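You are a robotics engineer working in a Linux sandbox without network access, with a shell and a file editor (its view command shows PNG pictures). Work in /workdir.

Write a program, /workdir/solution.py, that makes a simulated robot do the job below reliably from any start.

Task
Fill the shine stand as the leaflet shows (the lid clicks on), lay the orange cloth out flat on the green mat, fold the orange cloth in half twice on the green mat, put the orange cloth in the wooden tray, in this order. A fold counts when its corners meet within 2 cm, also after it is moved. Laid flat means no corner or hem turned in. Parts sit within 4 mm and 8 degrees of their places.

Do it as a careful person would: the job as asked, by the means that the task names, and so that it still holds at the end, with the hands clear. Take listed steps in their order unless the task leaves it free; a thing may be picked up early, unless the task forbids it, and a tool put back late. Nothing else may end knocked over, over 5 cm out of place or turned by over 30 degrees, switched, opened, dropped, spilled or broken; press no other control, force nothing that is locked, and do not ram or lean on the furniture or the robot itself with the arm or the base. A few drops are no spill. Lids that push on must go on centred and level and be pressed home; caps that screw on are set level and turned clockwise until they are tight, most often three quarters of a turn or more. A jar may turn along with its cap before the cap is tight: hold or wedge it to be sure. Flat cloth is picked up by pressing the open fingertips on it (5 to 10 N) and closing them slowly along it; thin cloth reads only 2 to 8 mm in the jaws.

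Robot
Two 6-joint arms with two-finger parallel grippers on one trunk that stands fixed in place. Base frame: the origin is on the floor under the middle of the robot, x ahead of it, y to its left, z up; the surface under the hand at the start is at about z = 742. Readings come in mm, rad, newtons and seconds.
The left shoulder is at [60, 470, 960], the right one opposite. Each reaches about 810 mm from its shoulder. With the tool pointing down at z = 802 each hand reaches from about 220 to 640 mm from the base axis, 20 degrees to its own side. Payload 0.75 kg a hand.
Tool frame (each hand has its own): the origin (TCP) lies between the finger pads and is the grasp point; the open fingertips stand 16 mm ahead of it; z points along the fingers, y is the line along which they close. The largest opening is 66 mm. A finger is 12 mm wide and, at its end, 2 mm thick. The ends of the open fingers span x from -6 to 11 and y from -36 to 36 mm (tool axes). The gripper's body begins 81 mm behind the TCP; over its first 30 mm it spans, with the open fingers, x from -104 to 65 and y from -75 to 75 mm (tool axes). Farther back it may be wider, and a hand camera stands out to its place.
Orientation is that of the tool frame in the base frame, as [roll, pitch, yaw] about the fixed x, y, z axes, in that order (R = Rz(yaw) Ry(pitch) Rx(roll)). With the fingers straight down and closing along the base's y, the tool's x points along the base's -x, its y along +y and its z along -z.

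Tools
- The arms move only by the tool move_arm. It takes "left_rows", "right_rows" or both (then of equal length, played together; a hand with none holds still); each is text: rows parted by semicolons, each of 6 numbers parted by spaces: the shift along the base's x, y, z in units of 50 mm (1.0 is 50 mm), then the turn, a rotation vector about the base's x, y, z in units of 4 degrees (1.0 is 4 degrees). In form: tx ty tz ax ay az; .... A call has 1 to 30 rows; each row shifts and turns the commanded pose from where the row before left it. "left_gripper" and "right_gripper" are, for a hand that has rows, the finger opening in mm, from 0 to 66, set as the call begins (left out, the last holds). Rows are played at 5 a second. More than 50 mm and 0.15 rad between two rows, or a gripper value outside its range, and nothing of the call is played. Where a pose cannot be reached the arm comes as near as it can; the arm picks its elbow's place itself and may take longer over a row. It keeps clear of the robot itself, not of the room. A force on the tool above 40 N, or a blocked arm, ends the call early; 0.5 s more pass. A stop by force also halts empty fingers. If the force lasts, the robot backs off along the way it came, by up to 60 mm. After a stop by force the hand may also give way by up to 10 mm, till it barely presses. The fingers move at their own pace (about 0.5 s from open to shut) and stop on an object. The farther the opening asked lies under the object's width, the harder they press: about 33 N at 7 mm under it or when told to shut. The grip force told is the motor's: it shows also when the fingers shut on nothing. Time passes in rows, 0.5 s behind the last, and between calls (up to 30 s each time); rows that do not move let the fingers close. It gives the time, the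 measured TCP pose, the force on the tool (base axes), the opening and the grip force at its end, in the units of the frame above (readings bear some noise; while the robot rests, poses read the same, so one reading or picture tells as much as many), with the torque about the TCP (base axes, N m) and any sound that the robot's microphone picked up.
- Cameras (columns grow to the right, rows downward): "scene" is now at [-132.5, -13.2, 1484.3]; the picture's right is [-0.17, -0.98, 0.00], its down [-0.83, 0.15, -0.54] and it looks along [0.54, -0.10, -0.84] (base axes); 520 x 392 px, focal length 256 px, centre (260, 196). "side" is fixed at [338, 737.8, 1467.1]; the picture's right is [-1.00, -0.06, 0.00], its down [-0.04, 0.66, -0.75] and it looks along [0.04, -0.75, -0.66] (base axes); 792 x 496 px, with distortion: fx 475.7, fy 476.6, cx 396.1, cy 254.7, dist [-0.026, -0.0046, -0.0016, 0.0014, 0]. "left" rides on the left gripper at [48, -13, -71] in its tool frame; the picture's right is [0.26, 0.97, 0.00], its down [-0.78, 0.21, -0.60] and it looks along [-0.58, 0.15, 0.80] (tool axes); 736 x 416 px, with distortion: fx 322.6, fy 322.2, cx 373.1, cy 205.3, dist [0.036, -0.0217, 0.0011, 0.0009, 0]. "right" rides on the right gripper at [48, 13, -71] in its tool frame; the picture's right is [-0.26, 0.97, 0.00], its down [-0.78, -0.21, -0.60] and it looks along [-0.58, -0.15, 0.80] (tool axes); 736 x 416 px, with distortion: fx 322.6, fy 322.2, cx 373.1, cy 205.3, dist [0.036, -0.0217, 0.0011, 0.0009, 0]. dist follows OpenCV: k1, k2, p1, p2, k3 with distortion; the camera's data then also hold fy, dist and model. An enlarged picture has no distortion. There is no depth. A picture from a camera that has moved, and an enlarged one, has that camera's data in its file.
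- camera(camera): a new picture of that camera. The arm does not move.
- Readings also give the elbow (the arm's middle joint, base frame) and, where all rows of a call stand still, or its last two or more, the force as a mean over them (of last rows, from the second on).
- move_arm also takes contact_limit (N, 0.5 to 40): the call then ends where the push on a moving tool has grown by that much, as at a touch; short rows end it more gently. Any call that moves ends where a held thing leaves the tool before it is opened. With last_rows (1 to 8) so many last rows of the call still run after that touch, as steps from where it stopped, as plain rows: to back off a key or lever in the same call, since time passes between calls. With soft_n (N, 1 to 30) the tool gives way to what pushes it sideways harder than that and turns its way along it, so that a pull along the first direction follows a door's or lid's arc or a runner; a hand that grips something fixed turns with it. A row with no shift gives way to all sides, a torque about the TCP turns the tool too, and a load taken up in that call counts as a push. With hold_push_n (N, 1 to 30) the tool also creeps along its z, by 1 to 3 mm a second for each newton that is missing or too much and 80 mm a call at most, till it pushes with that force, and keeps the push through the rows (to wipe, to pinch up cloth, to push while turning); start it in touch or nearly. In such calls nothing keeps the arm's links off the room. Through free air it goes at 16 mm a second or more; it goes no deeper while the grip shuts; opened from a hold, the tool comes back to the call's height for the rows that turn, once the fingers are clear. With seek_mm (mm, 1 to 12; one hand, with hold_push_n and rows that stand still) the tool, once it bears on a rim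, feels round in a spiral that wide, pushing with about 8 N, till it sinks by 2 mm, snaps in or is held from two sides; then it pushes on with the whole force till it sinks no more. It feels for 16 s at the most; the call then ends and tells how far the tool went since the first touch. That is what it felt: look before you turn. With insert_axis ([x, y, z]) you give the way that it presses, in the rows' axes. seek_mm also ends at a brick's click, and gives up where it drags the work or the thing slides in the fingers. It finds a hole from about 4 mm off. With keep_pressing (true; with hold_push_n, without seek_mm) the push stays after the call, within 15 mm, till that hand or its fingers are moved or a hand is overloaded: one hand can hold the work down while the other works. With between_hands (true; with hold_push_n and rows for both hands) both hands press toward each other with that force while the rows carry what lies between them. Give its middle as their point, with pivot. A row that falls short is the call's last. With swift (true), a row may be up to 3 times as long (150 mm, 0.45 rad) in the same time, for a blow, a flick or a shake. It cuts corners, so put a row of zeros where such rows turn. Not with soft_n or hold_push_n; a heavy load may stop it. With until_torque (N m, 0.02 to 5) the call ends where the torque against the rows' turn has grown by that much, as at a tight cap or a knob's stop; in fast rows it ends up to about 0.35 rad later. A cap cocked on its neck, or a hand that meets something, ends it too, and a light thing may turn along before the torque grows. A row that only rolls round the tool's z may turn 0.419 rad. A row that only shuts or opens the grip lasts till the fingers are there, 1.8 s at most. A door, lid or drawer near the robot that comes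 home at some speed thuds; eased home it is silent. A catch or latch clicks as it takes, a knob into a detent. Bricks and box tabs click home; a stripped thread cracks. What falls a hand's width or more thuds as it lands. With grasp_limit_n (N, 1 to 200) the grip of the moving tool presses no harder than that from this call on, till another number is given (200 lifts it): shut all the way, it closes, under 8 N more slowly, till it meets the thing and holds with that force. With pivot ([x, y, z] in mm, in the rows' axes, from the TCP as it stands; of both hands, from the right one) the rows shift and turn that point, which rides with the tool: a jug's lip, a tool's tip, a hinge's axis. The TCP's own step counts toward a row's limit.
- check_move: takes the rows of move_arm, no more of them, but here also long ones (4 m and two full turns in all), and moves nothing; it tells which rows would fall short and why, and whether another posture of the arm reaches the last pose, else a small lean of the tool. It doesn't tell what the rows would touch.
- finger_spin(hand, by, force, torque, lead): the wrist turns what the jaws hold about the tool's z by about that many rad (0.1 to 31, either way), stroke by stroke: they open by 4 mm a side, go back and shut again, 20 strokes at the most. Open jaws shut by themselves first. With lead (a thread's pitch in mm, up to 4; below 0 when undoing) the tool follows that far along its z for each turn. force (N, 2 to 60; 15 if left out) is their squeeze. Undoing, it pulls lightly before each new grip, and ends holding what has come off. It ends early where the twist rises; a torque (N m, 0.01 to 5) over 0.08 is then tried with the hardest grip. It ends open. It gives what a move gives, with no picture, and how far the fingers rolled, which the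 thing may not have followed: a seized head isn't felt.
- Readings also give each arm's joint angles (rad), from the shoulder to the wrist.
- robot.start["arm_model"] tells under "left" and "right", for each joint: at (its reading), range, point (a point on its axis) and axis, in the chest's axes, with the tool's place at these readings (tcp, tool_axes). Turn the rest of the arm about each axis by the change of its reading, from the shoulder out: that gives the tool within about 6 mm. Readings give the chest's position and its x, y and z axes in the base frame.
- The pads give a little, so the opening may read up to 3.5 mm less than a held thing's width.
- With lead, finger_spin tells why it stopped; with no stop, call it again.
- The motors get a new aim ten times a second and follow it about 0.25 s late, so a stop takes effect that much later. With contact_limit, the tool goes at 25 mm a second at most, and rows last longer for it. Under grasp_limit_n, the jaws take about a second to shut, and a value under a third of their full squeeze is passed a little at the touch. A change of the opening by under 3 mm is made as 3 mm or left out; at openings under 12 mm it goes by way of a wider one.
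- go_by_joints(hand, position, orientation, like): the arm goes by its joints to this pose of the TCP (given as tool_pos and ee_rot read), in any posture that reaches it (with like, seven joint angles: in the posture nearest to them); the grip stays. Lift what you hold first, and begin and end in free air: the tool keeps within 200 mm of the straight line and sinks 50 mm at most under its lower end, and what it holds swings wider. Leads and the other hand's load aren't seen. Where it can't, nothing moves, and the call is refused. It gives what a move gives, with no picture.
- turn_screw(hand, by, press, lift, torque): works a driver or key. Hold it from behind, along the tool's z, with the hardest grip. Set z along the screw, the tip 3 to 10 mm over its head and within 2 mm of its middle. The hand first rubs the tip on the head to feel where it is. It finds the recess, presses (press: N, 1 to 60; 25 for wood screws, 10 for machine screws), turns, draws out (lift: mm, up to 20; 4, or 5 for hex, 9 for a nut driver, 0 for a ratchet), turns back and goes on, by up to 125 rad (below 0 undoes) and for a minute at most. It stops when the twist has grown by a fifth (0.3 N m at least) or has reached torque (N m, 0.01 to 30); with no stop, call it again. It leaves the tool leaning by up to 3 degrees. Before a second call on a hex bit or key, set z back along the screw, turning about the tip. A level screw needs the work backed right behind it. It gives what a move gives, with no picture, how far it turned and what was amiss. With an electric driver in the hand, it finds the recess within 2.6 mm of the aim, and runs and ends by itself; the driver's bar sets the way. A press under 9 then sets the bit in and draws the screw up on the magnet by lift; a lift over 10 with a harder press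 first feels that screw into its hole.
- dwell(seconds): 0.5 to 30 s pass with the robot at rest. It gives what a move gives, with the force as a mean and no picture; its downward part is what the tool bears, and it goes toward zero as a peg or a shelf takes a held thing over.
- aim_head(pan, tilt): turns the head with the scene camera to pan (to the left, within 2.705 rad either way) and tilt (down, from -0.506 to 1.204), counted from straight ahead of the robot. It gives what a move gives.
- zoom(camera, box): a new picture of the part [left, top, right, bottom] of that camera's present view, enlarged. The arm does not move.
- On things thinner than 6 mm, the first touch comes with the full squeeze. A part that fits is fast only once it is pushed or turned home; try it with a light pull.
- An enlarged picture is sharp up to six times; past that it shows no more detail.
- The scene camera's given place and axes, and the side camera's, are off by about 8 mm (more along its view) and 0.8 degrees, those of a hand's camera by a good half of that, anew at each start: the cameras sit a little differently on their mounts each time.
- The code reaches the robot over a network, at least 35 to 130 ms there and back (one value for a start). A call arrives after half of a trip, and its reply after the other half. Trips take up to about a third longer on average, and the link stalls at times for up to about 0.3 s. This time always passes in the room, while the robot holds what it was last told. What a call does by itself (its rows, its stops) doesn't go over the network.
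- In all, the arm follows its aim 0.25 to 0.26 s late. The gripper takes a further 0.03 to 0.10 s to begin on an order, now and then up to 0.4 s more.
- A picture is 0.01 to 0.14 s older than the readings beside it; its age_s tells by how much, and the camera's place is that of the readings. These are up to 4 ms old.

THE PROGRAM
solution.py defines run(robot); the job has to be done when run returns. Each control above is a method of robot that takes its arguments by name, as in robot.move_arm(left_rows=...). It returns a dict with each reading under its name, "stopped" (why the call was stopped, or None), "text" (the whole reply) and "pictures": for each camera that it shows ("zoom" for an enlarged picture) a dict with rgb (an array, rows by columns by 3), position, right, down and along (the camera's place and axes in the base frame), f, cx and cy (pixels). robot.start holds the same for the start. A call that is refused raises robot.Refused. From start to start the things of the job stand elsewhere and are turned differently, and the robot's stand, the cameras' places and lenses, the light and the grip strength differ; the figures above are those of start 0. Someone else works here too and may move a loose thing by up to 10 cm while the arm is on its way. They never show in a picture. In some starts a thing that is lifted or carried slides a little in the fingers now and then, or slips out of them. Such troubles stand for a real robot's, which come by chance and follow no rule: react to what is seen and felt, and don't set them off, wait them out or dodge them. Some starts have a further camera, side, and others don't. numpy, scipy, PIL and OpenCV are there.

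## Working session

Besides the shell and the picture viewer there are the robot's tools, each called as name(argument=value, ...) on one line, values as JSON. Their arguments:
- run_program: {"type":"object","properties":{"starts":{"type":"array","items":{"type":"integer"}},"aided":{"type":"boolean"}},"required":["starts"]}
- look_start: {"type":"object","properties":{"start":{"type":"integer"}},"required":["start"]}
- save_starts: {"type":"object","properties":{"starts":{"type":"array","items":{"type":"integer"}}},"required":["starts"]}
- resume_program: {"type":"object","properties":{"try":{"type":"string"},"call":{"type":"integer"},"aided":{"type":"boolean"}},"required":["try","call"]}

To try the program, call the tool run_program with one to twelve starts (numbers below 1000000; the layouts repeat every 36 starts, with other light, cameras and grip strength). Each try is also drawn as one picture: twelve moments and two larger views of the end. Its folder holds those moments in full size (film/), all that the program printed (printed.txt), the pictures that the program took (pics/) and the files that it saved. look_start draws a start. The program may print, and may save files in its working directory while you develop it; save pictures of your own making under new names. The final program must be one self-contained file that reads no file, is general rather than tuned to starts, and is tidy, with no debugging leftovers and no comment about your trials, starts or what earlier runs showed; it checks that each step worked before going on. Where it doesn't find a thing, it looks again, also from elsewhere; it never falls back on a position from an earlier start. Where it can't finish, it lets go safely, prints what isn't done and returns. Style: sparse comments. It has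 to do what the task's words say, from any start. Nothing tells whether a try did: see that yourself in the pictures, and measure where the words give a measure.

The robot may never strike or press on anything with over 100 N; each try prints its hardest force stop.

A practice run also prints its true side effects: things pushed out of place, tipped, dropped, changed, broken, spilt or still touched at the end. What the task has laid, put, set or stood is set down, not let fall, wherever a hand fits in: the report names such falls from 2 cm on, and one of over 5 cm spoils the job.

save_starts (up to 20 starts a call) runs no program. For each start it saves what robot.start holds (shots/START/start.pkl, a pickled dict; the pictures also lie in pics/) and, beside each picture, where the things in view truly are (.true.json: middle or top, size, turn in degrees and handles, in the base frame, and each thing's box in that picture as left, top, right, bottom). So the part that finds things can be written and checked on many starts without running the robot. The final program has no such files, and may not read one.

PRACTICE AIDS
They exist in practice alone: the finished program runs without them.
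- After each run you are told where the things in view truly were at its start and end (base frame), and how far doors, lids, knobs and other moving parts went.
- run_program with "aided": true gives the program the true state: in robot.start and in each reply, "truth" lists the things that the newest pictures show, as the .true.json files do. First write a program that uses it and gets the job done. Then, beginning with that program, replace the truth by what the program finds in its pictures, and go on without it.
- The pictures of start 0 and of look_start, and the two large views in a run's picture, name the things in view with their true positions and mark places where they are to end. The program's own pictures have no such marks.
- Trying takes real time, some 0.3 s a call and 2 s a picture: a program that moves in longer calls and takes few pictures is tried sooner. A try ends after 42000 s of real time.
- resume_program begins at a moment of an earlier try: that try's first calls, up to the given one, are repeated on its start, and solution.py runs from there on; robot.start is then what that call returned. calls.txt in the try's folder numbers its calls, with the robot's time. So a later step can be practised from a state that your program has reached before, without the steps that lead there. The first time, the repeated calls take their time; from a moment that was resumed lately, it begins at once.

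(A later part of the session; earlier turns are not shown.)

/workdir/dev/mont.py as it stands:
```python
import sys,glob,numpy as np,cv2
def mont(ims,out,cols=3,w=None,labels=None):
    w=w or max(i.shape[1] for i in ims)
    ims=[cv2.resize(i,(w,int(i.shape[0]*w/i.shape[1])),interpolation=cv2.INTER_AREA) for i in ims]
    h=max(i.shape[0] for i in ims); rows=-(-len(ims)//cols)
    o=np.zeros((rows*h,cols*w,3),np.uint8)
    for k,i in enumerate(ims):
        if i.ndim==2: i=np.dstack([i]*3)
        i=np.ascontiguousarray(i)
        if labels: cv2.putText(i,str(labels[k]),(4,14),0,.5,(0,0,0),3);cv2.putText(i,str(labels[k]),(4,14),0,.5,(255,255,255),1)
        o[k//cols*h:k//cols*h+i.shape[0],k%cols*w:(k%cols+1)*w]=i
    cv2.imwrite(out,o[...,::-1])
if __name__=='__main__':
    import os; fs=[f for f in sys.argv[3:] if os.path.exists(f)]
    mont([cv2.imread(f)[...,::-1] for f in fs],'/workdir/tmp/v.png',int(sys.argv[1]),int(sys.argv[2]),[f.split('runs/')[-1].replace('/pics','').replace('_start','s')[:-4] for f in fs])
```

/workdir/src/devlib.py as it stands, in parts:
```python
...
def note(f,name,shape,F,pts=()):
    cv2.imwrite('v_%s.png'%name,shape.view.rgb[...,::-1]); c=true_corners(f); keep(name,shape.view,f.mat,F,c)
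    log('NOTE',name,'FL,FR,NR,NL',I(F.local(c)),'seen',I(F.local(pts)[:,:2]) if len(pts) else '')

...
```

run_program(starts=[0,2,3,4,6,9,10,11,17,1,14,15], aided=true)

```text
start 0: the program ran to its end; ended at 274 s after 183 calls; force stops 0; side effects: none; picture: runs/096_start0/film.png
truly, at the start (base frame, mm): small wax tin middle [300.0, 303.0, 754.0], turned -103.0 degrees; white lotion bottle middle [324.0, 372.0, 775.0], turned -62.0 degrees; red shine brush middle [318.0, 179.0, 755.0], turned 57.0 degrees; dauber middle [405.0, 330.0, 797.0], turned -90.0 degrees; blue tin lid middle [480.0, 353.0, 745.0], turned -23.0 degrees; orange cloth middle [514.0, -100.0, 753.0], its own corners [[633.0, -42.0, 745.0], [636.0, -200.0, 743.0], [414.0, -211.0, 743.0], [396.0, 55.0, 743.0]], 52% lying open; green mat top [495.0, -100.0, 742.0], turned -90.0 degrees; wooden tray top [465.0, -450.0, 745.0], turned -90.0 degrees; steel shank middle [355.0, 450.0, 762.0], turned 0.0 degrees
truly, at the end (base frame, mm): small wax tin middle [300.0, 303.0, 754.0], turned -103.0 degrees; white lotion bottle middle [324.0, 372.0, 775.0], turned -62.0 degrees; red shine brush middle [318.0, 179.0, 755.0], turned 57.0 degrees; dauber middle [405.0, 330.0, 797.0], turned -90.0 degrees; blue tin lid middle [480.0, 353.0, 745.0], turned -23.0 degrees; orange cloth middle [459.0, -446.0, 751.0], its own corners [[543.0, -371.0, 755.0], [534.0, -374.0, 746.0], [545.0, -373.0, 746.0], [538.0, -381.0, 751.0]], 25% lying open; wooden tray top [465.0, -450.0, 745.0], turned -90.0 degrees; steel shank middle [355.0, 450.0, 762.0], turned 0.0 degrees; cork filler middle [460.0, 450.0, 762.0], turned 0.0 degrees; wooden tray middle [465.0, -450.0,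 753.0], turned -90.0 degrees

start 2: the program ran to its end; ended at 268 s after 179 calls; force stops 0; side effects: none; picture: runs/096_start2/film.png
truly, at the start (base frame, mm): small wax tin middle [346.0, 220.0, 754.0], turned -91.0 degrees; white lotion bottle middle [277.0, 337.0, 775.0], turned 16.0 degrees; red shine brush middle [412.0, 205.0, 755.0], turned -93.0 degrees; dauber middle [405.0, 330.0, 797.0], turned -90.0 degrees; blue tin lid middle [487.0, 374.0, 745.0], turned 3.0 degrees; orange cloth middle [465.0, -57.0, 753.0], its own corners [[538.0, 55.0, 744.0], [622.0, -76.0, 743.0], [438.0, -206.0, 743.0], [276.0, 5.0, 743.0]], 52% lying open; green mat top [495.0, -100.0, 742.0], turned -90.0 degrees; wooden tray top [465.0, -450.0, 745.0], turned -90.0 degrees; steel shank middle [355.0, 450.0, 762.0], turned 0.0 degrees; cork filler middle [460.0, 450.0, 762.0], turned 0.0 degrees
truly, at the end (base frame, mm): small wax tin middle [346.0, 220.0, 754.0], turned -91.0 degrees; red shine brush middle [412.0, 205.0, 755.0], turned -93.0 degrees; dauber middle [405.0, 330.0, 797.0], turned -90.0 degrees; blue tin lid middle [487.0, 374.0, 745.0], turned 3.0 degrees; orange cloth middle [462.0, -447.0, 750.0], its own corners [[552.0, -373.0, 750.0], [548.0, -378.0, 746.0], [551.0, -379.0, 747.0], [543.0, -384.0, 750.0]], 26% lying open; green mat top [495.0, -100.0, 742.0], turned -90.0 degrees; wooden tray top [465.0, -450.0, 745.0], turned -90.0 degrees; steel shank middle [355.0, 450.0, 762.0], turned 0.0 degrees; cork filler middle [460.0, 450.0, 762.0], turned 0.0 degrees; dark heel lift middle [460.0, 541.0, 763.0], turned -90.0 degrees; wooden tray middle [465.0, -450.0, 753.0], turned -90.0 degrees; steel toe plate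 middle [566.0, 538.0, 761.0], turned -90.0 degrees

start 3: the program ran to its end; ended at 570 s after 345 calls; force stops 0; side effects: none; picture: runs/096_start3/film.png
truly, at the start (base frame, mm): small wax tin middle [305.0, 183.0, 754.0], turned 148.0 degrees; white lotion bottle middle [502.0, 366.0, 775.0], turned 154.0 degrees; red shine brush middle [406.0, 233.0, 755.0], turned -81.0 degrees; dauber middle [405.0, 330.0, 797.0], turned -90.0 degrees; blue tin lid middle [332.0, 305.0, 745.0], turned -2.0 degrees; orange cloth middle [461.0, -102.0, 753.0], its own corners [[550.0, -2.0, 744.0], [613.0, -147.0, 743.0], [410.0, -242.0, 743.0], [287.0, -8.0, 743.0]], 52% lying open; green mat top [495.0, -100.0, 742.0], turned -90.0 degrees; wooden tray top [465.0, -450.0, 745.0], turned -90.0 degrees; steel shank middle [355.0, 450.0, 762.0], turned 0.0 degrees; cork filler middle [460.0, 450.0, 762.0], turned 0.0 degrees; pale heel lift middle [355.0, 541.0, 763.0], turned -90.0 degrees; dark heel lift middle [460.0, 541.0, 763.0], turned -90.0 degrees
truly, at the end (base frame, mm): small wax tin middle [305.0, 183.0, 754.0], turned 148.0 degrees; white lotion bottle middle [502.0, 366.0, 775.0], turned 154.0 degrees; red shine brush middle [406.0, 233.0, 755.0], turned -81.0 degrees; blue tin lid middle [332.0, 305.0, 745.0], turned -2.0 degrees; orange cloth middle [458.0, -447.0, 751.0], its own corners [[551.0, -376.0, 750.0], [544.0, -384.0, 746.0], [550.0, -384.0, 747.0], [547.0, -389.0, 751.0]], 26% lying open; green mat top [495.0, -100.0, 742.0], turned -90.0 degrees; wooden tray top [465.0, -450.0, 745.0], turned -90.0 degrees; steel shank middle [355.0, 450.0, 762.0], turned 0.0 degrees; cork filler middle [460.0, 450.0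, 762.0], turned 0.0 degrees; wooden tray middle [465.0, -450.0, 753.0], turned -90.0 degrees
Laying the cloth out again: the corners of the first fold do not meet
Trying again: both layers came up
Trying again: both layers came up
Trying again: both layers came up
Laying the cloth out again: both layers came up
Laying the cloth out again: a move was cut short
Laying the cloth out again: a move was cut short

start 4: the program ran to its end; ended at 277 s after 182 calls; force stops 0; side effects: none; picture: runs/096_start4/film.png
truly, at the start (base frame, mm): small wax tin middle [480.0, 358.0, 754.0], turned 55.0 degrees; white lotion bottle middle [297.0, 305.0, 775.0], turned -129.0 degrees; red shine brush middle [370.0, 193.0, 755.0], turned 87.0 degrees; dauber middle [405.0, 330.0, 797.0], turned -90.0 degrees; blue tin lid middle [298.0, 380.0, 745.0], turned 7.0 degrees; orange cloth middle [519.0, -73.0, 753.0], its own corners [[587.0, 42.0, 745.0], [676.0, -89.0, 743.0], [500.0, -219.0, 743.0], [331.0, -14.0, 743.0]], 52% lying open; green mat top [495.0, -100.0, 742.0], turned -90.0 degrees; wooden tray top [465.0, -450.0, 745.0], turned -90.0 degrees; cork filler middle [460.0, 450.0, 762.0], turned 0.0 degrees; steel shank middle [355.0, 450.0, 762.0], turned 0.0 degrees; dark heel lift middle [460.0, 541.0, 763.0], turned -90.0 degrees; pale heel lift middle [355.0, 541.0, 763.0], turned -90.0 degrees; steel toe plate middle [566.0, 538.0, 761.0], turned -90.0 degrees
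truly, at the end (base frame, mm): small wax tin middle [480.0, 358.0, 754.0], turned 55.0 degrees; white lotion bottle middle [297.0, 305.0, 775.0], turned -129.0 degrees; red shine brush middle [370.0, 193.0, 755.0], turned 87.0 degrees; dauber middle [405.0, 330.0, 797.0], turned -90.0 degrees; blue tin lid middle [298.0, 380.0, 745.0], turned 7.0 degrees; orange cloth middle [460.0, -445.0, 750.0], its own corners [[546.0, -370.0, 755.0], [542.0, -374.0, 746.0], [546.0, -374.0, 747.0], [537.0, -374.0, 752.0]], 26% lying open; green mat top [495.0, -100.0, 742.0], turned -90.0 degrees; wooden tray top [465.0, -450.0, 745.0], turned -90.0 degrees; steel shank middle [355.0, 450.0, 762.0], turned 0.0 degrees; pale heel lift middle [355.0, 541.0, 763.0], turned -90.0 degrees; dark heel lift middle [355.0, 636.0, 763.0], turned -90.0 degrees; cork filler middle [460.0, 450.0, 762.0], turned 0.0 degrees; dark heel lift middle [460.0, 541.0, 763.0], turned -90.0 degrees; wooden tray middle [465.0, -450.0, 753.0], turned -90.0 degrees; pale heel lift middle [460.0, 636.0, 763.0], turned -90.0 degrees; steel toe plate middle [566.0, 538.0, 761.0], turned -90.0 degrees

start 6: the program ran to its end; ended at 266 s after 177 calls; force stops 0; side effects: none; picture: runs/096_start6/film.png
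truly, at the start (base frame, mm): small wax tin middle [318.0, 138.0, 756.0], turned -92.0 degrees; white lotion bottle middle [314.0, 367.0, 775.0], turned -25.0 degrees; red shine brush middle [323.0, 255.0, 755.0], turned 140.0 degrees; dauber middle [405.0, 330.0, 797.0], turned -90.0 degrees; blue tin lid middle [543.0, 363.0, 745.0], turned -177.0 degrees; orange cloth middle [486.0, -140.0, 753.0], its own corners [[595.0, -63.0, 744.0], [622.0, -219.0, 743.0], [403.0, -266.0, 743.0], [335.0, -11.0, 743.0]], 52% lying open; green mat top [495.0, -100.0, 742.0], turned -90.0 degrees; wooden tray top [465.0, -450.0, 745.0], turned -90.0 degrees; steel shank middle [355.0, 450.0, 762.0], turned 0.0 degrees; cork filler middle [460.0, 450.0, 762.0], turned 0.0 degrees
truly, at the end (base frame, mm): small wax tin middle [318.0, 138.0, 756.0], turned -92.0 degrees; white lotion bottle middle [314.0, 367.0, 775.0], turned -25.0 degrees; red shine brush middle [323.0, 255.0, 755.0], turned 140.0 degrees; dauber middle [405.0, 330.0, 797.0], turned -90.0 degrees; blue tin lid middle [543.0, 363.0, 745.0], turned -177.0 degrees; orange cloth middle [463.0, -446.0, 750.0], its own corners [[553.0, -373.0, 752.0], [546.0, -378.0, 746.0], [549.0, -377.0, 747.0], [543.0, -378.0, 750.0]], 26% lying open; green mat top [495.0, -100.0, 742.0], turned -90.0 degrees; wooden tray top [465.0, -450.0, 745.0], turned -90.0 degrees; steel shank middle [355.0, 450.0, 762.0], turned 0.0 degrees; pale heel lift middle [355.0, 541.0, 763.0], turned -90.0 degrees; cork filler middle [460.0, 450.0, 762.0], turned 0.0 degrees; dark heel lift middle [460.0, 541.0, 763.0], turned -90.0 degrees; wooden tray middle [465.0, -450.0, 753.0], turned -90.0 degrees; steel toe plate middle [566.0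, 538.0, 761.0], turned -90.0 degrees; ribbed top piece middle [565.0, 636.0, 763.0], turned -90.0 degrees

start 9: the program ran to its end; ended at 276 s after 184 calls; force stops 0; side effects: none; picture: runs/096_start9/film.png
truly, at the start (base frame, mm): small wax tin middle [344.0, 170.0, 754.0], turned -172.0 degrees; white lotion bottle middle [506.0, 380.0, 775.0], turned -176.0 degrees; red shine brush middle [409.0, 196.0, 755.0], turned -93.0 degrees; dauber middle [405.0, 330.0, 797.0], turned -90.0 degrees; blue tin lid middle [342.0, 270.0, 745.0], turned 82.0 degrees; orange cloth middle [488.0, -37.0, 753.0], its own corners [[560.0, 77.0, 744.0], [645.0, -59.0, 743.0], [465.0, -181.0, 743.0], [301.0, 25.0, 743.0]], 52% lying open; green mat top [495.0, -100.0, 742.0], turned -90.0 degrees; wooden tray top [465.0, -450.0, 745.0], turned -90.0 degrees; steel shank middle [355.0, 450.0, 762.0], turned 0.0 degrees; wooden tray middle [465.0, -450.0, 753.0], turned -90.0 degrees; cork filler middle [460.0, 450.0, 762.0], turned 0.0 degrees
truly, at the end (base frame, mm): small wax tin middle [344.0, 170.0, 754.0], turned -172.0 degrees; white lotion bottle middle [506.0, 380.0, 775.0], turned -176.0 degrees; red shine brush middle [409.0, 196.0, 755.0], turned -93.0 degrees; orange cloth middle [462.0, -446.0, 750.0], its own corners [[551.0, -371.0, 751.0], [545.0, -375.0, 746.0], [548.0, -376.0, 747.0], [542.0, -376.0, 750.0]], 26% lying open; green mat top [495.0, -100.0, 742.0], turned -90.0 degrees; wooden tray top [465.0, -450.0, 745.0], turned -90.0 degrees; steel shank middle [355.0, 450.0, 762.0], turned 0.0 degrees; cork filler middle [460.0, 450.0, 762.0], turned 0.0 degrees; wooden tray middle [465.0, -450.0, 753.0], turned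 -90.0 degrees; steel toe plate middle [566.0, 538.0, 761.0], turned -90.0 degrees

start 10: the program ran to its end; ended at 278 s after 173 calls; force stops 0; side effects: none; picture: runs/096_start10/film.png
truly, at the start (base frame, mm): small wax tin middle [313.0, 166.0, 754.0], turned 143.0 degrees; white lotion bottle middle [367.0, 384.0, 775.0], turned 167.0 degrees; red shine brush middle [405.0, 229.0, 755.0], turned -80.0 degrees; dauber middle [405.0, 330.0, 797.0], turned -90.0 degrees; blue tin lid middle [320.0, 289.0, 745.0], turned -137.0 degrees; orange cloth middle [512.0, -76.0, 753.0], its own corners [[587.0, 34.0, 743.0], [668.0, -104.0, 743.0], [482.0, -224.0, 743.0], [328.0, -9.0, 745.0]], 52% lying open; green mat top [495.0, -100.0, 742.0], turned -90.0 degrees; wooden tray top [465.0, -450.0, 745.0], turned -90.0 degrees; steel shank middle [355.0, 450.0, 762.0], turned 0.0 degrees; cork filler middle [460.0, 450.0, 762.0], turned 0.0 degrees
truly, at the end (base frame, mm): small wax tin middle [313.0, 166.0, 754.0], turned 143.0 degrees; white lotion bottle middle [367.0, 384.0, 775.0], turned 167.0 degrees; red shine brush middle [405.0, 229.0, 755.0], turned -80.0 degrees; blue tin lid middle [320.0, 289.0, 745.0], turned -137.0 degrees; orange cloth middle [463.0, -447.0, 750.0], its own corners [[558.0, -381.0, 752.0], [548.0, -381.0, 746.0], [553.0, -381.0, 747.0], [546.0, -384.0, 750.0]], 26% lying open; green mat top [495.0, -100.0, 742.0], turned -90.0 degrees; wooden tray top [465.0, -450.0, 745.0], turned -90.0 degrees; steel shank middle [355.0, 450.0, 762.0], turned 0.0 degrees; pale heel lift middle [355.0, 541.0, 763.0], turned -90.0 degrees; cork filler middle [460.0, 450.0, 762.0], turned 0.0 degrees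; dark heel lift middle [460.0, 541.0, 763.0], turned -90.0 degrees; wooden tray middle [465.0, -450.0, 753.0], turned -90.0 degrees; pale heel lift middle [460.0, 636.0, 763.0], turned -90.0 degrees; steel toe plate middle [566.0, 538.0, 761.0], turned -90.0 degrees; ribbed top piece middle [565.0, 636.0, 763.0], turned -90.0 degrees

start 11: the program ran to its end; ended at 266 s after 185 calls; force stops 0; side effects: none; picture: runs/096_start11/film.png
truly, at the start (base frame, mm): small wax tin middle [325.0, 147.0, 754.0], turned -152.0 degrees; white lotion bottle middle [306.0, 364.0, 775.0], turned -131.0 degrees; red shine brush middle [414.0, 207.0, 755.0], turned -83.0 degrees; dauber middle [405.0, 330.0, 797.0], turned -90.0 degrees; blue tin lid middle [334.0, 255.0, 745.0], turned 135.0 degrees; orange cloth middle [540.0, -94.0, 752.0], its own corners [[645.0, -12.0, 744.0], [682.0, -166.0, 743.0], [461.0, -225.0, 743.0], [384.0, 28.0, 743.0]], 53% lying open; green mat top [495.0, -100.0, 742.0], turned -90.0 degrees; wooden tray top [465.0, -450.0, 745.0], turned -90.0 degrees; steel shank middle [355.0, 450.0, 762.0], turned 0.0 degrees; cork filler middle [460.0, 450.0, 762.0], turned 0.0 degrees; pale heel lift middle [355.0, 541.0, 763.0], turned -90.0 degrees; dark heel lift middle [460.0, 541.0, 763.0], turned -90.0 degrees
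truly, at the end (base frame, mm): small wax tin middle [325.0, 147.0, 754.0], turned -152.0 degrees; white lotion bottle middle [306.0, 364.0, 775.0], turned -131.0 degrees; red shine brush middle [414.0, 207.0, 755.0], turned -83.0 degrees; dauber middle [405.0, 330.0, 797.0], turned -90.0 degrees; blue tin lid middle [334.0, 255.0, 745.0], turned 135.0 degrees; orange cloth middle [464.0, -443.0, 750.0], its own corners [[557.0, -377.0, 753.0], [547.0, -375.0, 746.0], [554.0, -378.0, 746.0], [545.0, -377.0, 752.0]], 25% lying open; green mat top [495.0, -100.0, 742.0], turned -90.0 degrees; wooden tray top [465.0, -450.0, 745.0], turned -90.0 degrees; steel shank middle [355.0, 450.0, 762.0], turned 0.0 degrees; pale heel lift middle [355.0, 541.0, 763.0], turned -90.0 degrees; cork filler middle [460.0, 450.0, 762.0], turned 0.0 degrees; wooden tray middle [465.0, -450.0, 753.0], turned -90.0 degrees

start 17: the program ran to its end; ended at 273 s after 173 calls; force stops 0; side effects: none; picture: runs/096_start17/film.png
truly, at the start (base frame, mm): small wax tin middle [301.0, 134.0, 756.0], turned 109.0 degrees; white lotion bottle middle [296.0, 389.0, 775.0], turned -10.0 degrees; red shine brush middle [397.0, 216.0, 755.0], turned 93.0 degrees; dauber middle [405.0, 330.0, 797.0], turned -90.0 degrees; blue tin lid middle [315.0, 254.0, 745.0], turned 102.0 degrees; orange cloth middle [494.0, -130.0, 753.0], its own corners [[604.0, -54.0, 744.0], [631.0, -209.0, 743.0], [413.0, -253.0, 743.0], [347.0, 1.0, 743.0]], 52% lying open; green mat top [495.0, -100.0, 742.0], turned -90.0 degrees; wooden tray top [465.0, -450.0, 745.0], turned -90.0 degrees; steel shank middle [355.0, 450.0, 762.0], turned 0.0 degrees; cork filler middle [460.0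, 450.0, 762.0], turned 0.0 degrees; wooden tray middle [465.0, -450.0, 753.0], turned -90.0 degrees; pale heel lift middle [355.0, 541.0, 763.0], turned -90.0 degrees; dark heel lift middle [460.0, 541.0, 763.0], turned -90.0 degrees
truly, at the end (base frame, mm): white lotion bottle middle [296.0, 389.0, 775.0], turned -10.0 degrees; red shine brush middle [397.0, 216.0, 755.0], turned 93.0 degrees; dauber middle [405.0, 330.0, 797.0], turned -90.0 degrees; blue tin lid middle [315.0, 254.0, 745.0], turned 102.0 degrees; orange cloth middle [461.0, -442.0, 750.0], its own corners [[549.0, -366.0, 753.0], [547.0, -375.0, 746.0], [550.0, -376.0, 746.0], [539.0, -377.0, 750.0]], 25% lying open; green mat top [495.0, -100.0, 742.0], turned -90.0 degrees; wooden tray top [465.0, -450.0, 745.0], turned -90.0 degrees; steel shank middle [355.0, 450.0, 762.0], turned 0.0 degrees; cork filler middle [460.0, 450.0, 762.0], turned 0.0 degrees; wooden tray middle [465.0, -450.0, 753.0], turned -90.0 degrees

start 1: the program ran to its end; ended at 254 s after 170 calls; force stops 0; side effects: none; picture: runs/096_start1/film.png
truly, at the start (base frame, mm): small wax tin middle [241.0, 160.0, 754.0], turned 138.0 degrees; white lotion bottle middle [260.0, 334.0, 775.0], turned 57.0 degrees; red shine brush middle [347.0, 161.0, 756.0], turned 128.0 degrees; dauber middle [355.0, 330.0, 797.0], turned -90.0 degrees; blue tin lid middle [252.0, 263.0, 745.0], turned 96.0 degrees; orange cloth middle [457.0, -59.0, 753.0], its own corners [[545.0, 43.0, 744.0], [607.0, -102.0, 743.0], [417.0, -199.0, 743.0], [280.0, 29.0, 743.0]], 52% lying open; green mat top [445.0, -100.0, 742.0], turned -90.0 degrees; wooden tray top [415.0, -450.0, 745.0], turned -90.0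 degrees; cork filler middle [410.0, 450.0, 762.0], turned 0.0 degrees; steel shank middle [305.0, 450.0, 762.0], turned 0.0 degrees; dark heel lift middle [410.0, 541.0, 763.0], turned -90.0 degrees; steel toe plate middle [516.0, 538.0, 761.0], turned -90.0 degrees; pale heel lift middle [305.0, 541.0, 763.0], turned -90.0 degrees; pale heel lift middle [410.0, 636.0, 763.0], turned -90.0 degrees; ribbed top piece middle [515.0, 636.0, 763.0], turned -90.0 degrees; dark heel lift middle [305.0, 636.0, 763.0], turned -90.0 degrees
truly, at the end (base frame, mm): small wax tin middle [241.0, 160.0, 754.0], turned 138.0 degrees; white lotion bottle middle [260.0, 334.0, 775.0], turned 57.0 degrees; red shine brush middle [347.0, 161.0, 756.0], turned 128.0 degrees; dauber middle [355.0, 330.0, 797.0], turned -90.0 degrees; blue tin lid middle [252.0, 263.0, 745.0], turned 96.0 degrees; orange cloth middle [411.0, -445.0, 750.0], its own corners [[505.0, -376.0, 753.0], [492.0, -372.0, 746.0], [498.0, -373.0, 747.0], [488.0, -373.0, 752.0]], 26% lying open; green mat top [445.0, -100.0, 742.0], turned -90.0 degrees; wooden tray top [415.0, -450.0, 745.0], turned -90.0 degrees; steel shank middle [305.0, 450.0, 762.0], turned 0.0 degrees; pale heel lift middle [305.0, 541.0, 763.0], turned -90.0 degrees; cork filler middle [410.0, 450.0, 762.0], turned 0.0 degrees; dark heel lift middle [410.0, 541.0, 763.0], turned -90.0 degrees; wooden tray middle [415.0, -450.0, 753.0], turned -90.0 degrees; dark heel lift middle [305.0, 636.0, 763.0], turned -90.0 degrees; pale heel lift middle [410.0, 636.0, 763.0], turned -90.0 degrees; steel toe plate middle [516.0, 538.0, 761.0], turned -90.0 degrees

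start 14: the program ran to its end; ended at 275 s after 183 calls; force stops 0; side effects: none; picture: runs/096_start14/film.png
truly, at the start (base frame, mm): small wax tin middle [255.0, 252.0, 754.0], turned 127.0 degrees; white lotion bottle middle [319.0, 380.0, 775.0], turned 158.0 degrees; red shine brush middle [340.0, 201.0, 755.0], turned -108.0 degrees; dauber middle [355.0, 330.0, 797.0], turned -90.0 degrees; blue tin lid middle [245.0, 359.0, 745.0], turned -142.0 degrees; orange cloth middle [498.0, -142.0, 753.0], its own corners [[602.0, -55.0, 744.0], [644.0, -208.0, 743.0], [432.0, -278.0, 743.0], [331.0, -29.0, 743.0]], 53% lying open; green mat top [445.0, -100.0, 742.0], turned -90.0 degrees; wooden tray top [415.0, -450.0, 745.0], turned -90.0 degrees; cork filler middle [410.0, 450.0, 762.0], turned 0.0 degrees; steel shank middle [305.0, 450.0, 762.0], turned 0.0 degrees; dark heel lift middle [410.0, 541.0, 763.0], turned -90.0 degrees; pale heel lift middle [305.0, 541.0, 763.0], turned -90.0 degrees; steel toe plate middle [516.0, 538.0, 761.0], turned -90.0 degrees
truly, at the end (base frame, mm): small wax tin middle [255.0, 252.0, 754.0], turned 127.0 degrees; white lotion bottle middle [319.0, 380.0, 775.0], turned 158.0 degrees; red shine brush middle [340.0, 201.0, 755.0], turned -108.0 degrees; dauber middle [355.0, 330.0, 797.0], turned -90.0 degrees; blue tin lid middle [245.0, 359.0, 745.0], turned -142.0 degrees; orange cloth middle [410.0, -447.0, 750.0], its own corners [[502.0, -377.0, 753.0], [494.0, -381.0, 746.0], [500.0, -383.0, 746.0], [491.0, -379.0, 750.0]], 26% lying open; green mat top [445.0, -100.0, 742.0], turned -90.0 degrees; wooden tray top [415.0, -450.0, 745.0], turned -90.0 degrees; steel shank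 middle [305.0, 450.0, 762.0], turned 0.0 degrees; pale heel lift middle [305.0, 541.0, 763.0], turned -90.0 degrees; cork filler middle [410.0, 450.0, 762.0], turned 0.0 degrees; dark heel lift middle [410.0, 541.0, 763.0], turned -90.0 degrees; wooden tray middle [415.0, -450.0, 753.0], turned -90.0 degrees; pale heel lift middle [410.0, 636.0, 763.0], turned -90.0 degrees; steel toe plate middle [516.0, 538.0, 761.0], turned -90.0 degrees; ribbed top piece middle [515.0, 636.0, 763.0], turned -90.0 degrees

start 15: the program ran to its end; ended at 280 s after 189 calls; force stops 0; side effects: none; picture: runs/096_start15/film.png
truly, at the start (base frame, mm): small wax tin middle [305.0, 127.0, 754.0], turned -74.0 degrees; white lotion bottle middle [270.0, 372.0, 775.0], turned -58.0 degrees; red shine brush middle [381.0, 187.0, 755.0], turned 92.0 degrees; dauber middle [405.0, 280.0, 797.0], turned -90.0 degrees; blue tin lid middle [257.0, 281.0, 745.0], turned 35.0 degrees; orange cloth middle [462.0, -176.0, 753.0], its own corners [[552.0, -78.0, 743.0], [613.0, -224.0, 743.0], [409.0, -318.0, 743.0], [289.0, -78.0, 743.0]], 53% lying open; green mat top [495.0, -150.0, 742.0], turned -90.0 degrees; wooden tray top [465.0, -500.0, 745.0], turned -90.0 degrees; steel shank middle [355.0, 400.0, 762.0], turned 0.0 degrees; cork filler middle [460.0, 400.0, 762.0], turned 0.0 degrees; pale heel lift middle [355.0, 491.0, 763.0], turned -90.0 degrees; dark heel lift middle [460.0, 491.0, 763.0], turned -90.0 degrees; steel toe plate middle [566.0, 488.0, 761.0], turned -90.0 degrees
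truly, at the end (base frame, mm): small wax tin middle [305.0, 127.0, 754.0], turned -74.0 degrees; white lotion bottle middle [270.0, 372.0, 775.0], turned -58.0 degrees; red shine brush middle [381.0, 187.0, 755.0], turned 92.0 degrees; dauber middle [405.0, 280.0, 797.0], turned -90.0 degrees; blue tin lid middle [257.0, 281.0, 745.0], turned 35.0 degrees; orange cloth middle [458.0, -494.0, 750.0], its own corners [[548.0, -419.0, 754.0], [544.0, -425.0, 746.0], [546.0, -425.0, 747.0], [533.0, -424.0, 751.0]], 26% lying open; green mat top [495.0, -150.0, 742.0], turned -90.0 degrees; wooden tray top [465.0, -500.0, 745.0], turned -90.0 degrees; pale heel lift middle [355.0, 491.0, 763.0], turned -90.0 degrees; steel shank middle [355.0, 400.0, 762.0], turned 0.0 degrees; dark heel lift middle [355.0, 586.0, 763.0], turned -90.0 degrees; dark heel lift middle [460.0, 491.0, 763.0], turned -90.0 degrees; cork filler middle [460.0, 400.0, 762.0], turned 0.0 degrees; wooden tray middle [465.0, -500.0, 753.0], turned -90.0 degrees; pale heel lift middle [460.0, 586.0, 763.0], turned -90.0 degrees; steel toe plate middle [566.0, 488.0, 761.0], turned -90.0 degrees
```

```bash
cd /workdir; for d in runs/096_*; do echo $d $(grep -h "^VAR\|^SAY\|^TROUBLE" $d/log.txt); grep -hE "^(NOTE (fold2|patted)|PAT)" $d/log.txt | sed 's/FL,FR,NR,NL//; s/seen//' | tr '\n' ' '; echo; grep -hE "^RESULT (f2|pat|face|stow)" $d/log.txt | cut -d' ' -f2-6 | tr '\n' ' '; echo; done
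```

```text
runs/096_start0 VAR (12, 0, 0, 8)
NOTE fold2  [[1,5,10],[-7,9,1],[0,-2,1],[-12,7,7]]   PAT down [[2,4,1],[-6,9,0],[0,-2,0],[-13,7,2]] [-5,10,4] NOTE patted  [[0,3,9],[-8,8,1],[-1,-3,1],[-14,6,6]]   
f2 xy 15 3d 16 pat xy 16 3d 16 face xy 16 3d 17 stow xy 11 3d 13 
runs/096_start1 VAR (30, 34, 0, 8)
NOTE fold2  [[-5,-3,17],[-7,2,1],[-2,-3,1],[-5,8,9]]   PAT down [[-6,-5,2],[-6,2,0],[-2,-3,1],[-5,8,2]] [-14,19,4] NOTE patted  [[-8,-6,7],[-8,1,1],[-4,-5,2],[-7,6,5]]   
f2 xy 11 3d 17 pat xy 12 3d 12 face xy 12 3d 12 stow xy 17 3d 17 
runs/096_start10 VAR (24, 0, 0, 12)
NOTE fold2  [[-1,-3,13],[-7,4,1],[0,-2,1],[-9,6,9]]   PAT down [[-3,-5,3],[-9,3,0],[-2,-3,1],[-11,5,2]] [-10,15,3] NOTE patted  [[-7,-9,8],[-12,0,1],[-5,-6,2],[-14,2,6]]   
f2 xy 11 3d 15 pat xy 13 3d 13 face xy 13 3d 13 stow xy 12 3d 13 
runs/096_start11 VAR (18, 30, 1, 8)
NOTE fold2  [[-4,-3,13],[-6,5,1],[-1,-3,1],[-5,6,10]]   PAT down [[-4,-4,4],[-6,5,0],[-2,-4,2],[-5,5,4]] [-7,11,3] NOTE patted  [[-4,-4,9],[-6,5,1],[-2,-4,1],[-5,6,7]]   
f2 xy 10 3d 15 pat xy 10 3d 12 face xy 10 3d 13 stow xy 12 3d 12 
runs/096_start14 VAR (24, 0, 0, 12)
NOTE fold2  [[3,0,12],[-9,3,1],[-2,-3,1],[-5,5,9]]   PAT down [[0,-3,4],[-10,2,0],[-4,-5,1],[-7,4,2]] [-11,18,3] NOTE patted  [[-2,-5,9],[-11,1,1],[-4,-6,2],[-7,3,7]]   
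f2 xy 13 3d 17 pat xy 11 3d 13 face xy 12 3d 14 stow xy 11 3d 12 
runs/096_start15 VAR (18, 30, 1, 8)
NOTE fold2  [[1,-4,18],[-9,-6,1],[-1,-6,1],[-9,5,12]]   PAT down [[3,-6,4],[-8,-5,0],[0,-8,1],[-8,4,2]] [1,9,4] NOTE patted  [[-1,-9,10],[-10,-7,1],[-3,-11,2],[-10,2,6]]   
f2 xy 13 3d 20 pat xy 14 3d 15 face xy 15 3d 15 stow xy 16 3d 16 
runs/096_start17 VAR (12, 0, 0, 8)
NOTE fold2  [[-3,-3,17],[-10,-4,1],[-2,-3,1],[-12,6,13]]   PAT down [[-3,-4,1],[-9,-5,0],[-2,-7,0],[-12,4,2]] [-2,7,3] NOTE patted  [[-4,-5,10],[-11,-6,1],[-3,-8,2],[-13,4,7]]   
f2 xy 14 3d 19 pat xy 15 3d 16 face xy 14 3d 15 stow xy 15 3d 15 
runs/096_start2 VAR (30, 34, 0, 8)
NOTE fold2  [[3,-1,15],[-9,-4,1],[0,-3,1],[-12,4,14]]   PAT down [[2,-2,2],[-9,-4,1],[0,-6,1],[-11,3,4]] [-9,23,4] NOTE patted  [[0,-4,7],[-10,-5,1],[-2,-7,2],[-13,2,7]]   
f2 xy 16 3d 19 pat xy 14 3d 15 face xy 15 3d 15 stow xy 14 3d 14 
runs/096_start3 SAY fold_once the corners of the first fold do not meet SAY spread both layers came up SAY spread both layers came up SAY spread both layers came up SAY spread both layers came up SAY turn_over a move was cut short SAY spread a move was cut short VAR (24, 0, 0, 12)
NOTE fold2  [[6,1,15],[-6,-2,1],[1,-1,1],[-9,2,18]]   PAT down [[7,0,5],[-6,-2,1],[1,-5,2],[-8,2,10]] [1,22,3] NOTE patted  [[4,-2,7],[-7,-3,1],[-1,-6,3],[-11,-1,9]]   
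f2 xy 15 3d 20 pat xy 15 3d 15 face xy 16 3d 16 stow xy 14 3d 14 
runs/096_start4 VAR (18, 30, 1, 8)
NOTE fold2  [[-4,-4,12],[-10,-4,1],[-6,-9,2],[-11,-1,10]]   PAT down [[-4,-5,5],[-10,-4,0],[-6,-10,1],[-11,-1,2]] [-11,6,3] NOTE patted  [[-9,-8,11],[-10,-5,1],[-6,-10,2],[-11,-1,8]]   
f2 xy 9 3d 13 pat xy 10 3d 12 face xy 11 3d 12 stow xy 10 3d 11 
runs/096_start6 VAR (12, 0, 0, 8)
NOTE fold2  [[-6,-7,11],[-12,-4,1],[-3,-7,1],[-13,-1,8]]   PAT down [[-6,-7,1],[-13,-4,0],[-3,-7,0],[-13,-1,2]] [-8,3,4] NOTE patted  [[-9,-10,6],[-15,-5,1],[-5,-9,2],[-15,-3,5]]   
f2 xy 12 3d 14 pat xy 12 3d 12 face xy 12 3d 12 stow xy 11 3d 11 
runs/096_start9 VAR (30, 34, 0, 8)
NOTE fold2  [[3,0,17],[-10,-3,1],[-1,-3,1],[-11,1,15]]   PAT down [[2,-4,1],[-11,-4,1],[-3,-7,1],[-12,-2,4]] [-6,25,4] NOTE patted  [[-3,-8,9],[-13,-6,1],[-6,-9,2],[-15,-4,7]]   
f2 xy 14 3d 21 pat xy 13 3d 13 face xy 13 3d 13 stow xy 10 3d 10 
```

```bash
cd /workdir; grep -n -m1 -B14 -A40 "^SAY" runs/096_start3/log.txt | grep -vE "still|state" | cut -c1-150; grep -h "^gaps\|^is_folded " runs/09[456]_*/log.txt | paste - - | cut -c1-80 | awk '{print $2,$3,$5,$6}' | column -c 200; python3 dev/mont.py 2 600 runs/096_start3/v_bad1.png runs/096_start3/v_patted.png
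```

```text
5-RESULT flat 0.98 [290,347,295,351]
8-is_flat [301,354,288,349] [1,2,2,2] [91,91,95,80] 0 1.012
9-NOTE flat FL,FR,NR,NL [[149,149,2],[150,-140,1],[-205,-156,1],[-201,142,1]] seen 
10-RESULT flat 0.99 [289,355,298,350]
12-is_flat [301,354,288,349] [1,2,2,2] [91,91,95,80] 0 1.012
14-shut 43 l -1.8 0.5 -0.9 F-1 3 9 o2.4 r 2.6 1.1 0.4 F1 2 11 o2.1
15-lift 44 l -2.9 -1.8 0.3 F-1 0 -3 o2.4 r 3.1 0.7 2.1 F0 1 -3 o1.5
16-NOTE lay1 FL,FR,NR,NL [[-51,170,1],[-66,-119,1],[169,-150,160],[182,138,146]] seen [[-52,170],[-66,-118]]
17-gaps 1 [[-15,1],[13,-25]]
18-NOTE bad1 FL,FR,NR,NL [[-205,217,1],[-197,-76,1],[-196,-92,5],[-202,205,4]] seen 
19:SAY fold_once the corners of the first fold do not meet
21-shut 64 l -1.6 -0.1 -0.9 F1 -1 10 o2.7 r -1.3 1.0 -0.0 F0 -1 10 o9.0
22-lift 65 l -1.8 -0.9 -0.8 F0 1 -2 o2.4 r 0.0 1.0 0.7 F0 0 -3 o8.4
23-SAY spread both layers came up
25-shut 78 l -1.2 1.6 -1.4 F1 0 8 o2.4 r -0.8 1.0 0.3 F0 0 10 o9.3
26-lift 79 l -1.3 -0.5 0.0 F-1 0 -3 o2.4 r -0.9 1.1 -0.2 F0 0 -3 o9.0
27-SAY spread both layers came up
29-shut 92 l -0.4 0.9 -1.3 F1 0 10 o2.7 r -1.5 0.8 0.3 F-1 -1 13 o10.5
30-lift 93 l 0.2 -0.7 1.0 F0 0 -2 o2.4 r -0.4 1.3 1.0 F0 0 -2 o10.2
31-SAY spread both layers came up
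33-shut 106 l -1.6 1.7 -3.1 F0 1 7 o2.4 r 2.4 -0.3 0.3 F1 -2 12 o9.3
34-lift 107 l -1.3 -1.2 0.2 F0 0 -2 o2.4 r 1.1 1.9 0.9 F0 -1 -4 o9.3
35-SAY spread both layers came up
36-TEXT close 114 gap 999 body -4 stand 163
37-TEXT close 115 gap 999 body -4 stand 162
39-TEXT close 117 gap 999 body -4 stand 154
40-TEXT close 118 gap 999 body -4 stand 154
41-TEXT 119 left hand out of reach, approached as far as the arm can: row 1 (row 1: the arm would meet the robot's body; short by 4.0 mm and 0.017 rad
42-SAY turn_over a move was cut short
43-TEXT close 121 gap 999 body -4 stand 162
44-TEXT close 122 gap 999 body -4 stand 225
45-TEXT close 126 gap 999 body -4 stand 164
46-TEXT close 127 gap 999 body -4 stand 163
47-TEXT close 128 gap 999 body -4 stand 163
48-TEXT close 129 gap 999 body -4 stand 163
50-TEXT close 131 gap 999 body -4 stand 155
51-TEXT close 132 gap 999 body -4 stand 155
52-TEXT 133 left hand out of reach, approached as far as the arm can: row 1 (row 1: the arm would meet the robot's body; short by 4.0 mm and 0.017 rad
53-SAY spread a move was cut short
54-TEXT close 135 gap 999 body -3 stand 161
55-TEXT close 136 gap 999 body -3 stand 224
56-TEXT close 140 gap 999 body -5 stand 153
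57-TEXT close 141 gap 999 body -5 stand 152
59-TEXT close 143 gap 999 body -5 stand 144bash: column: command not found
```

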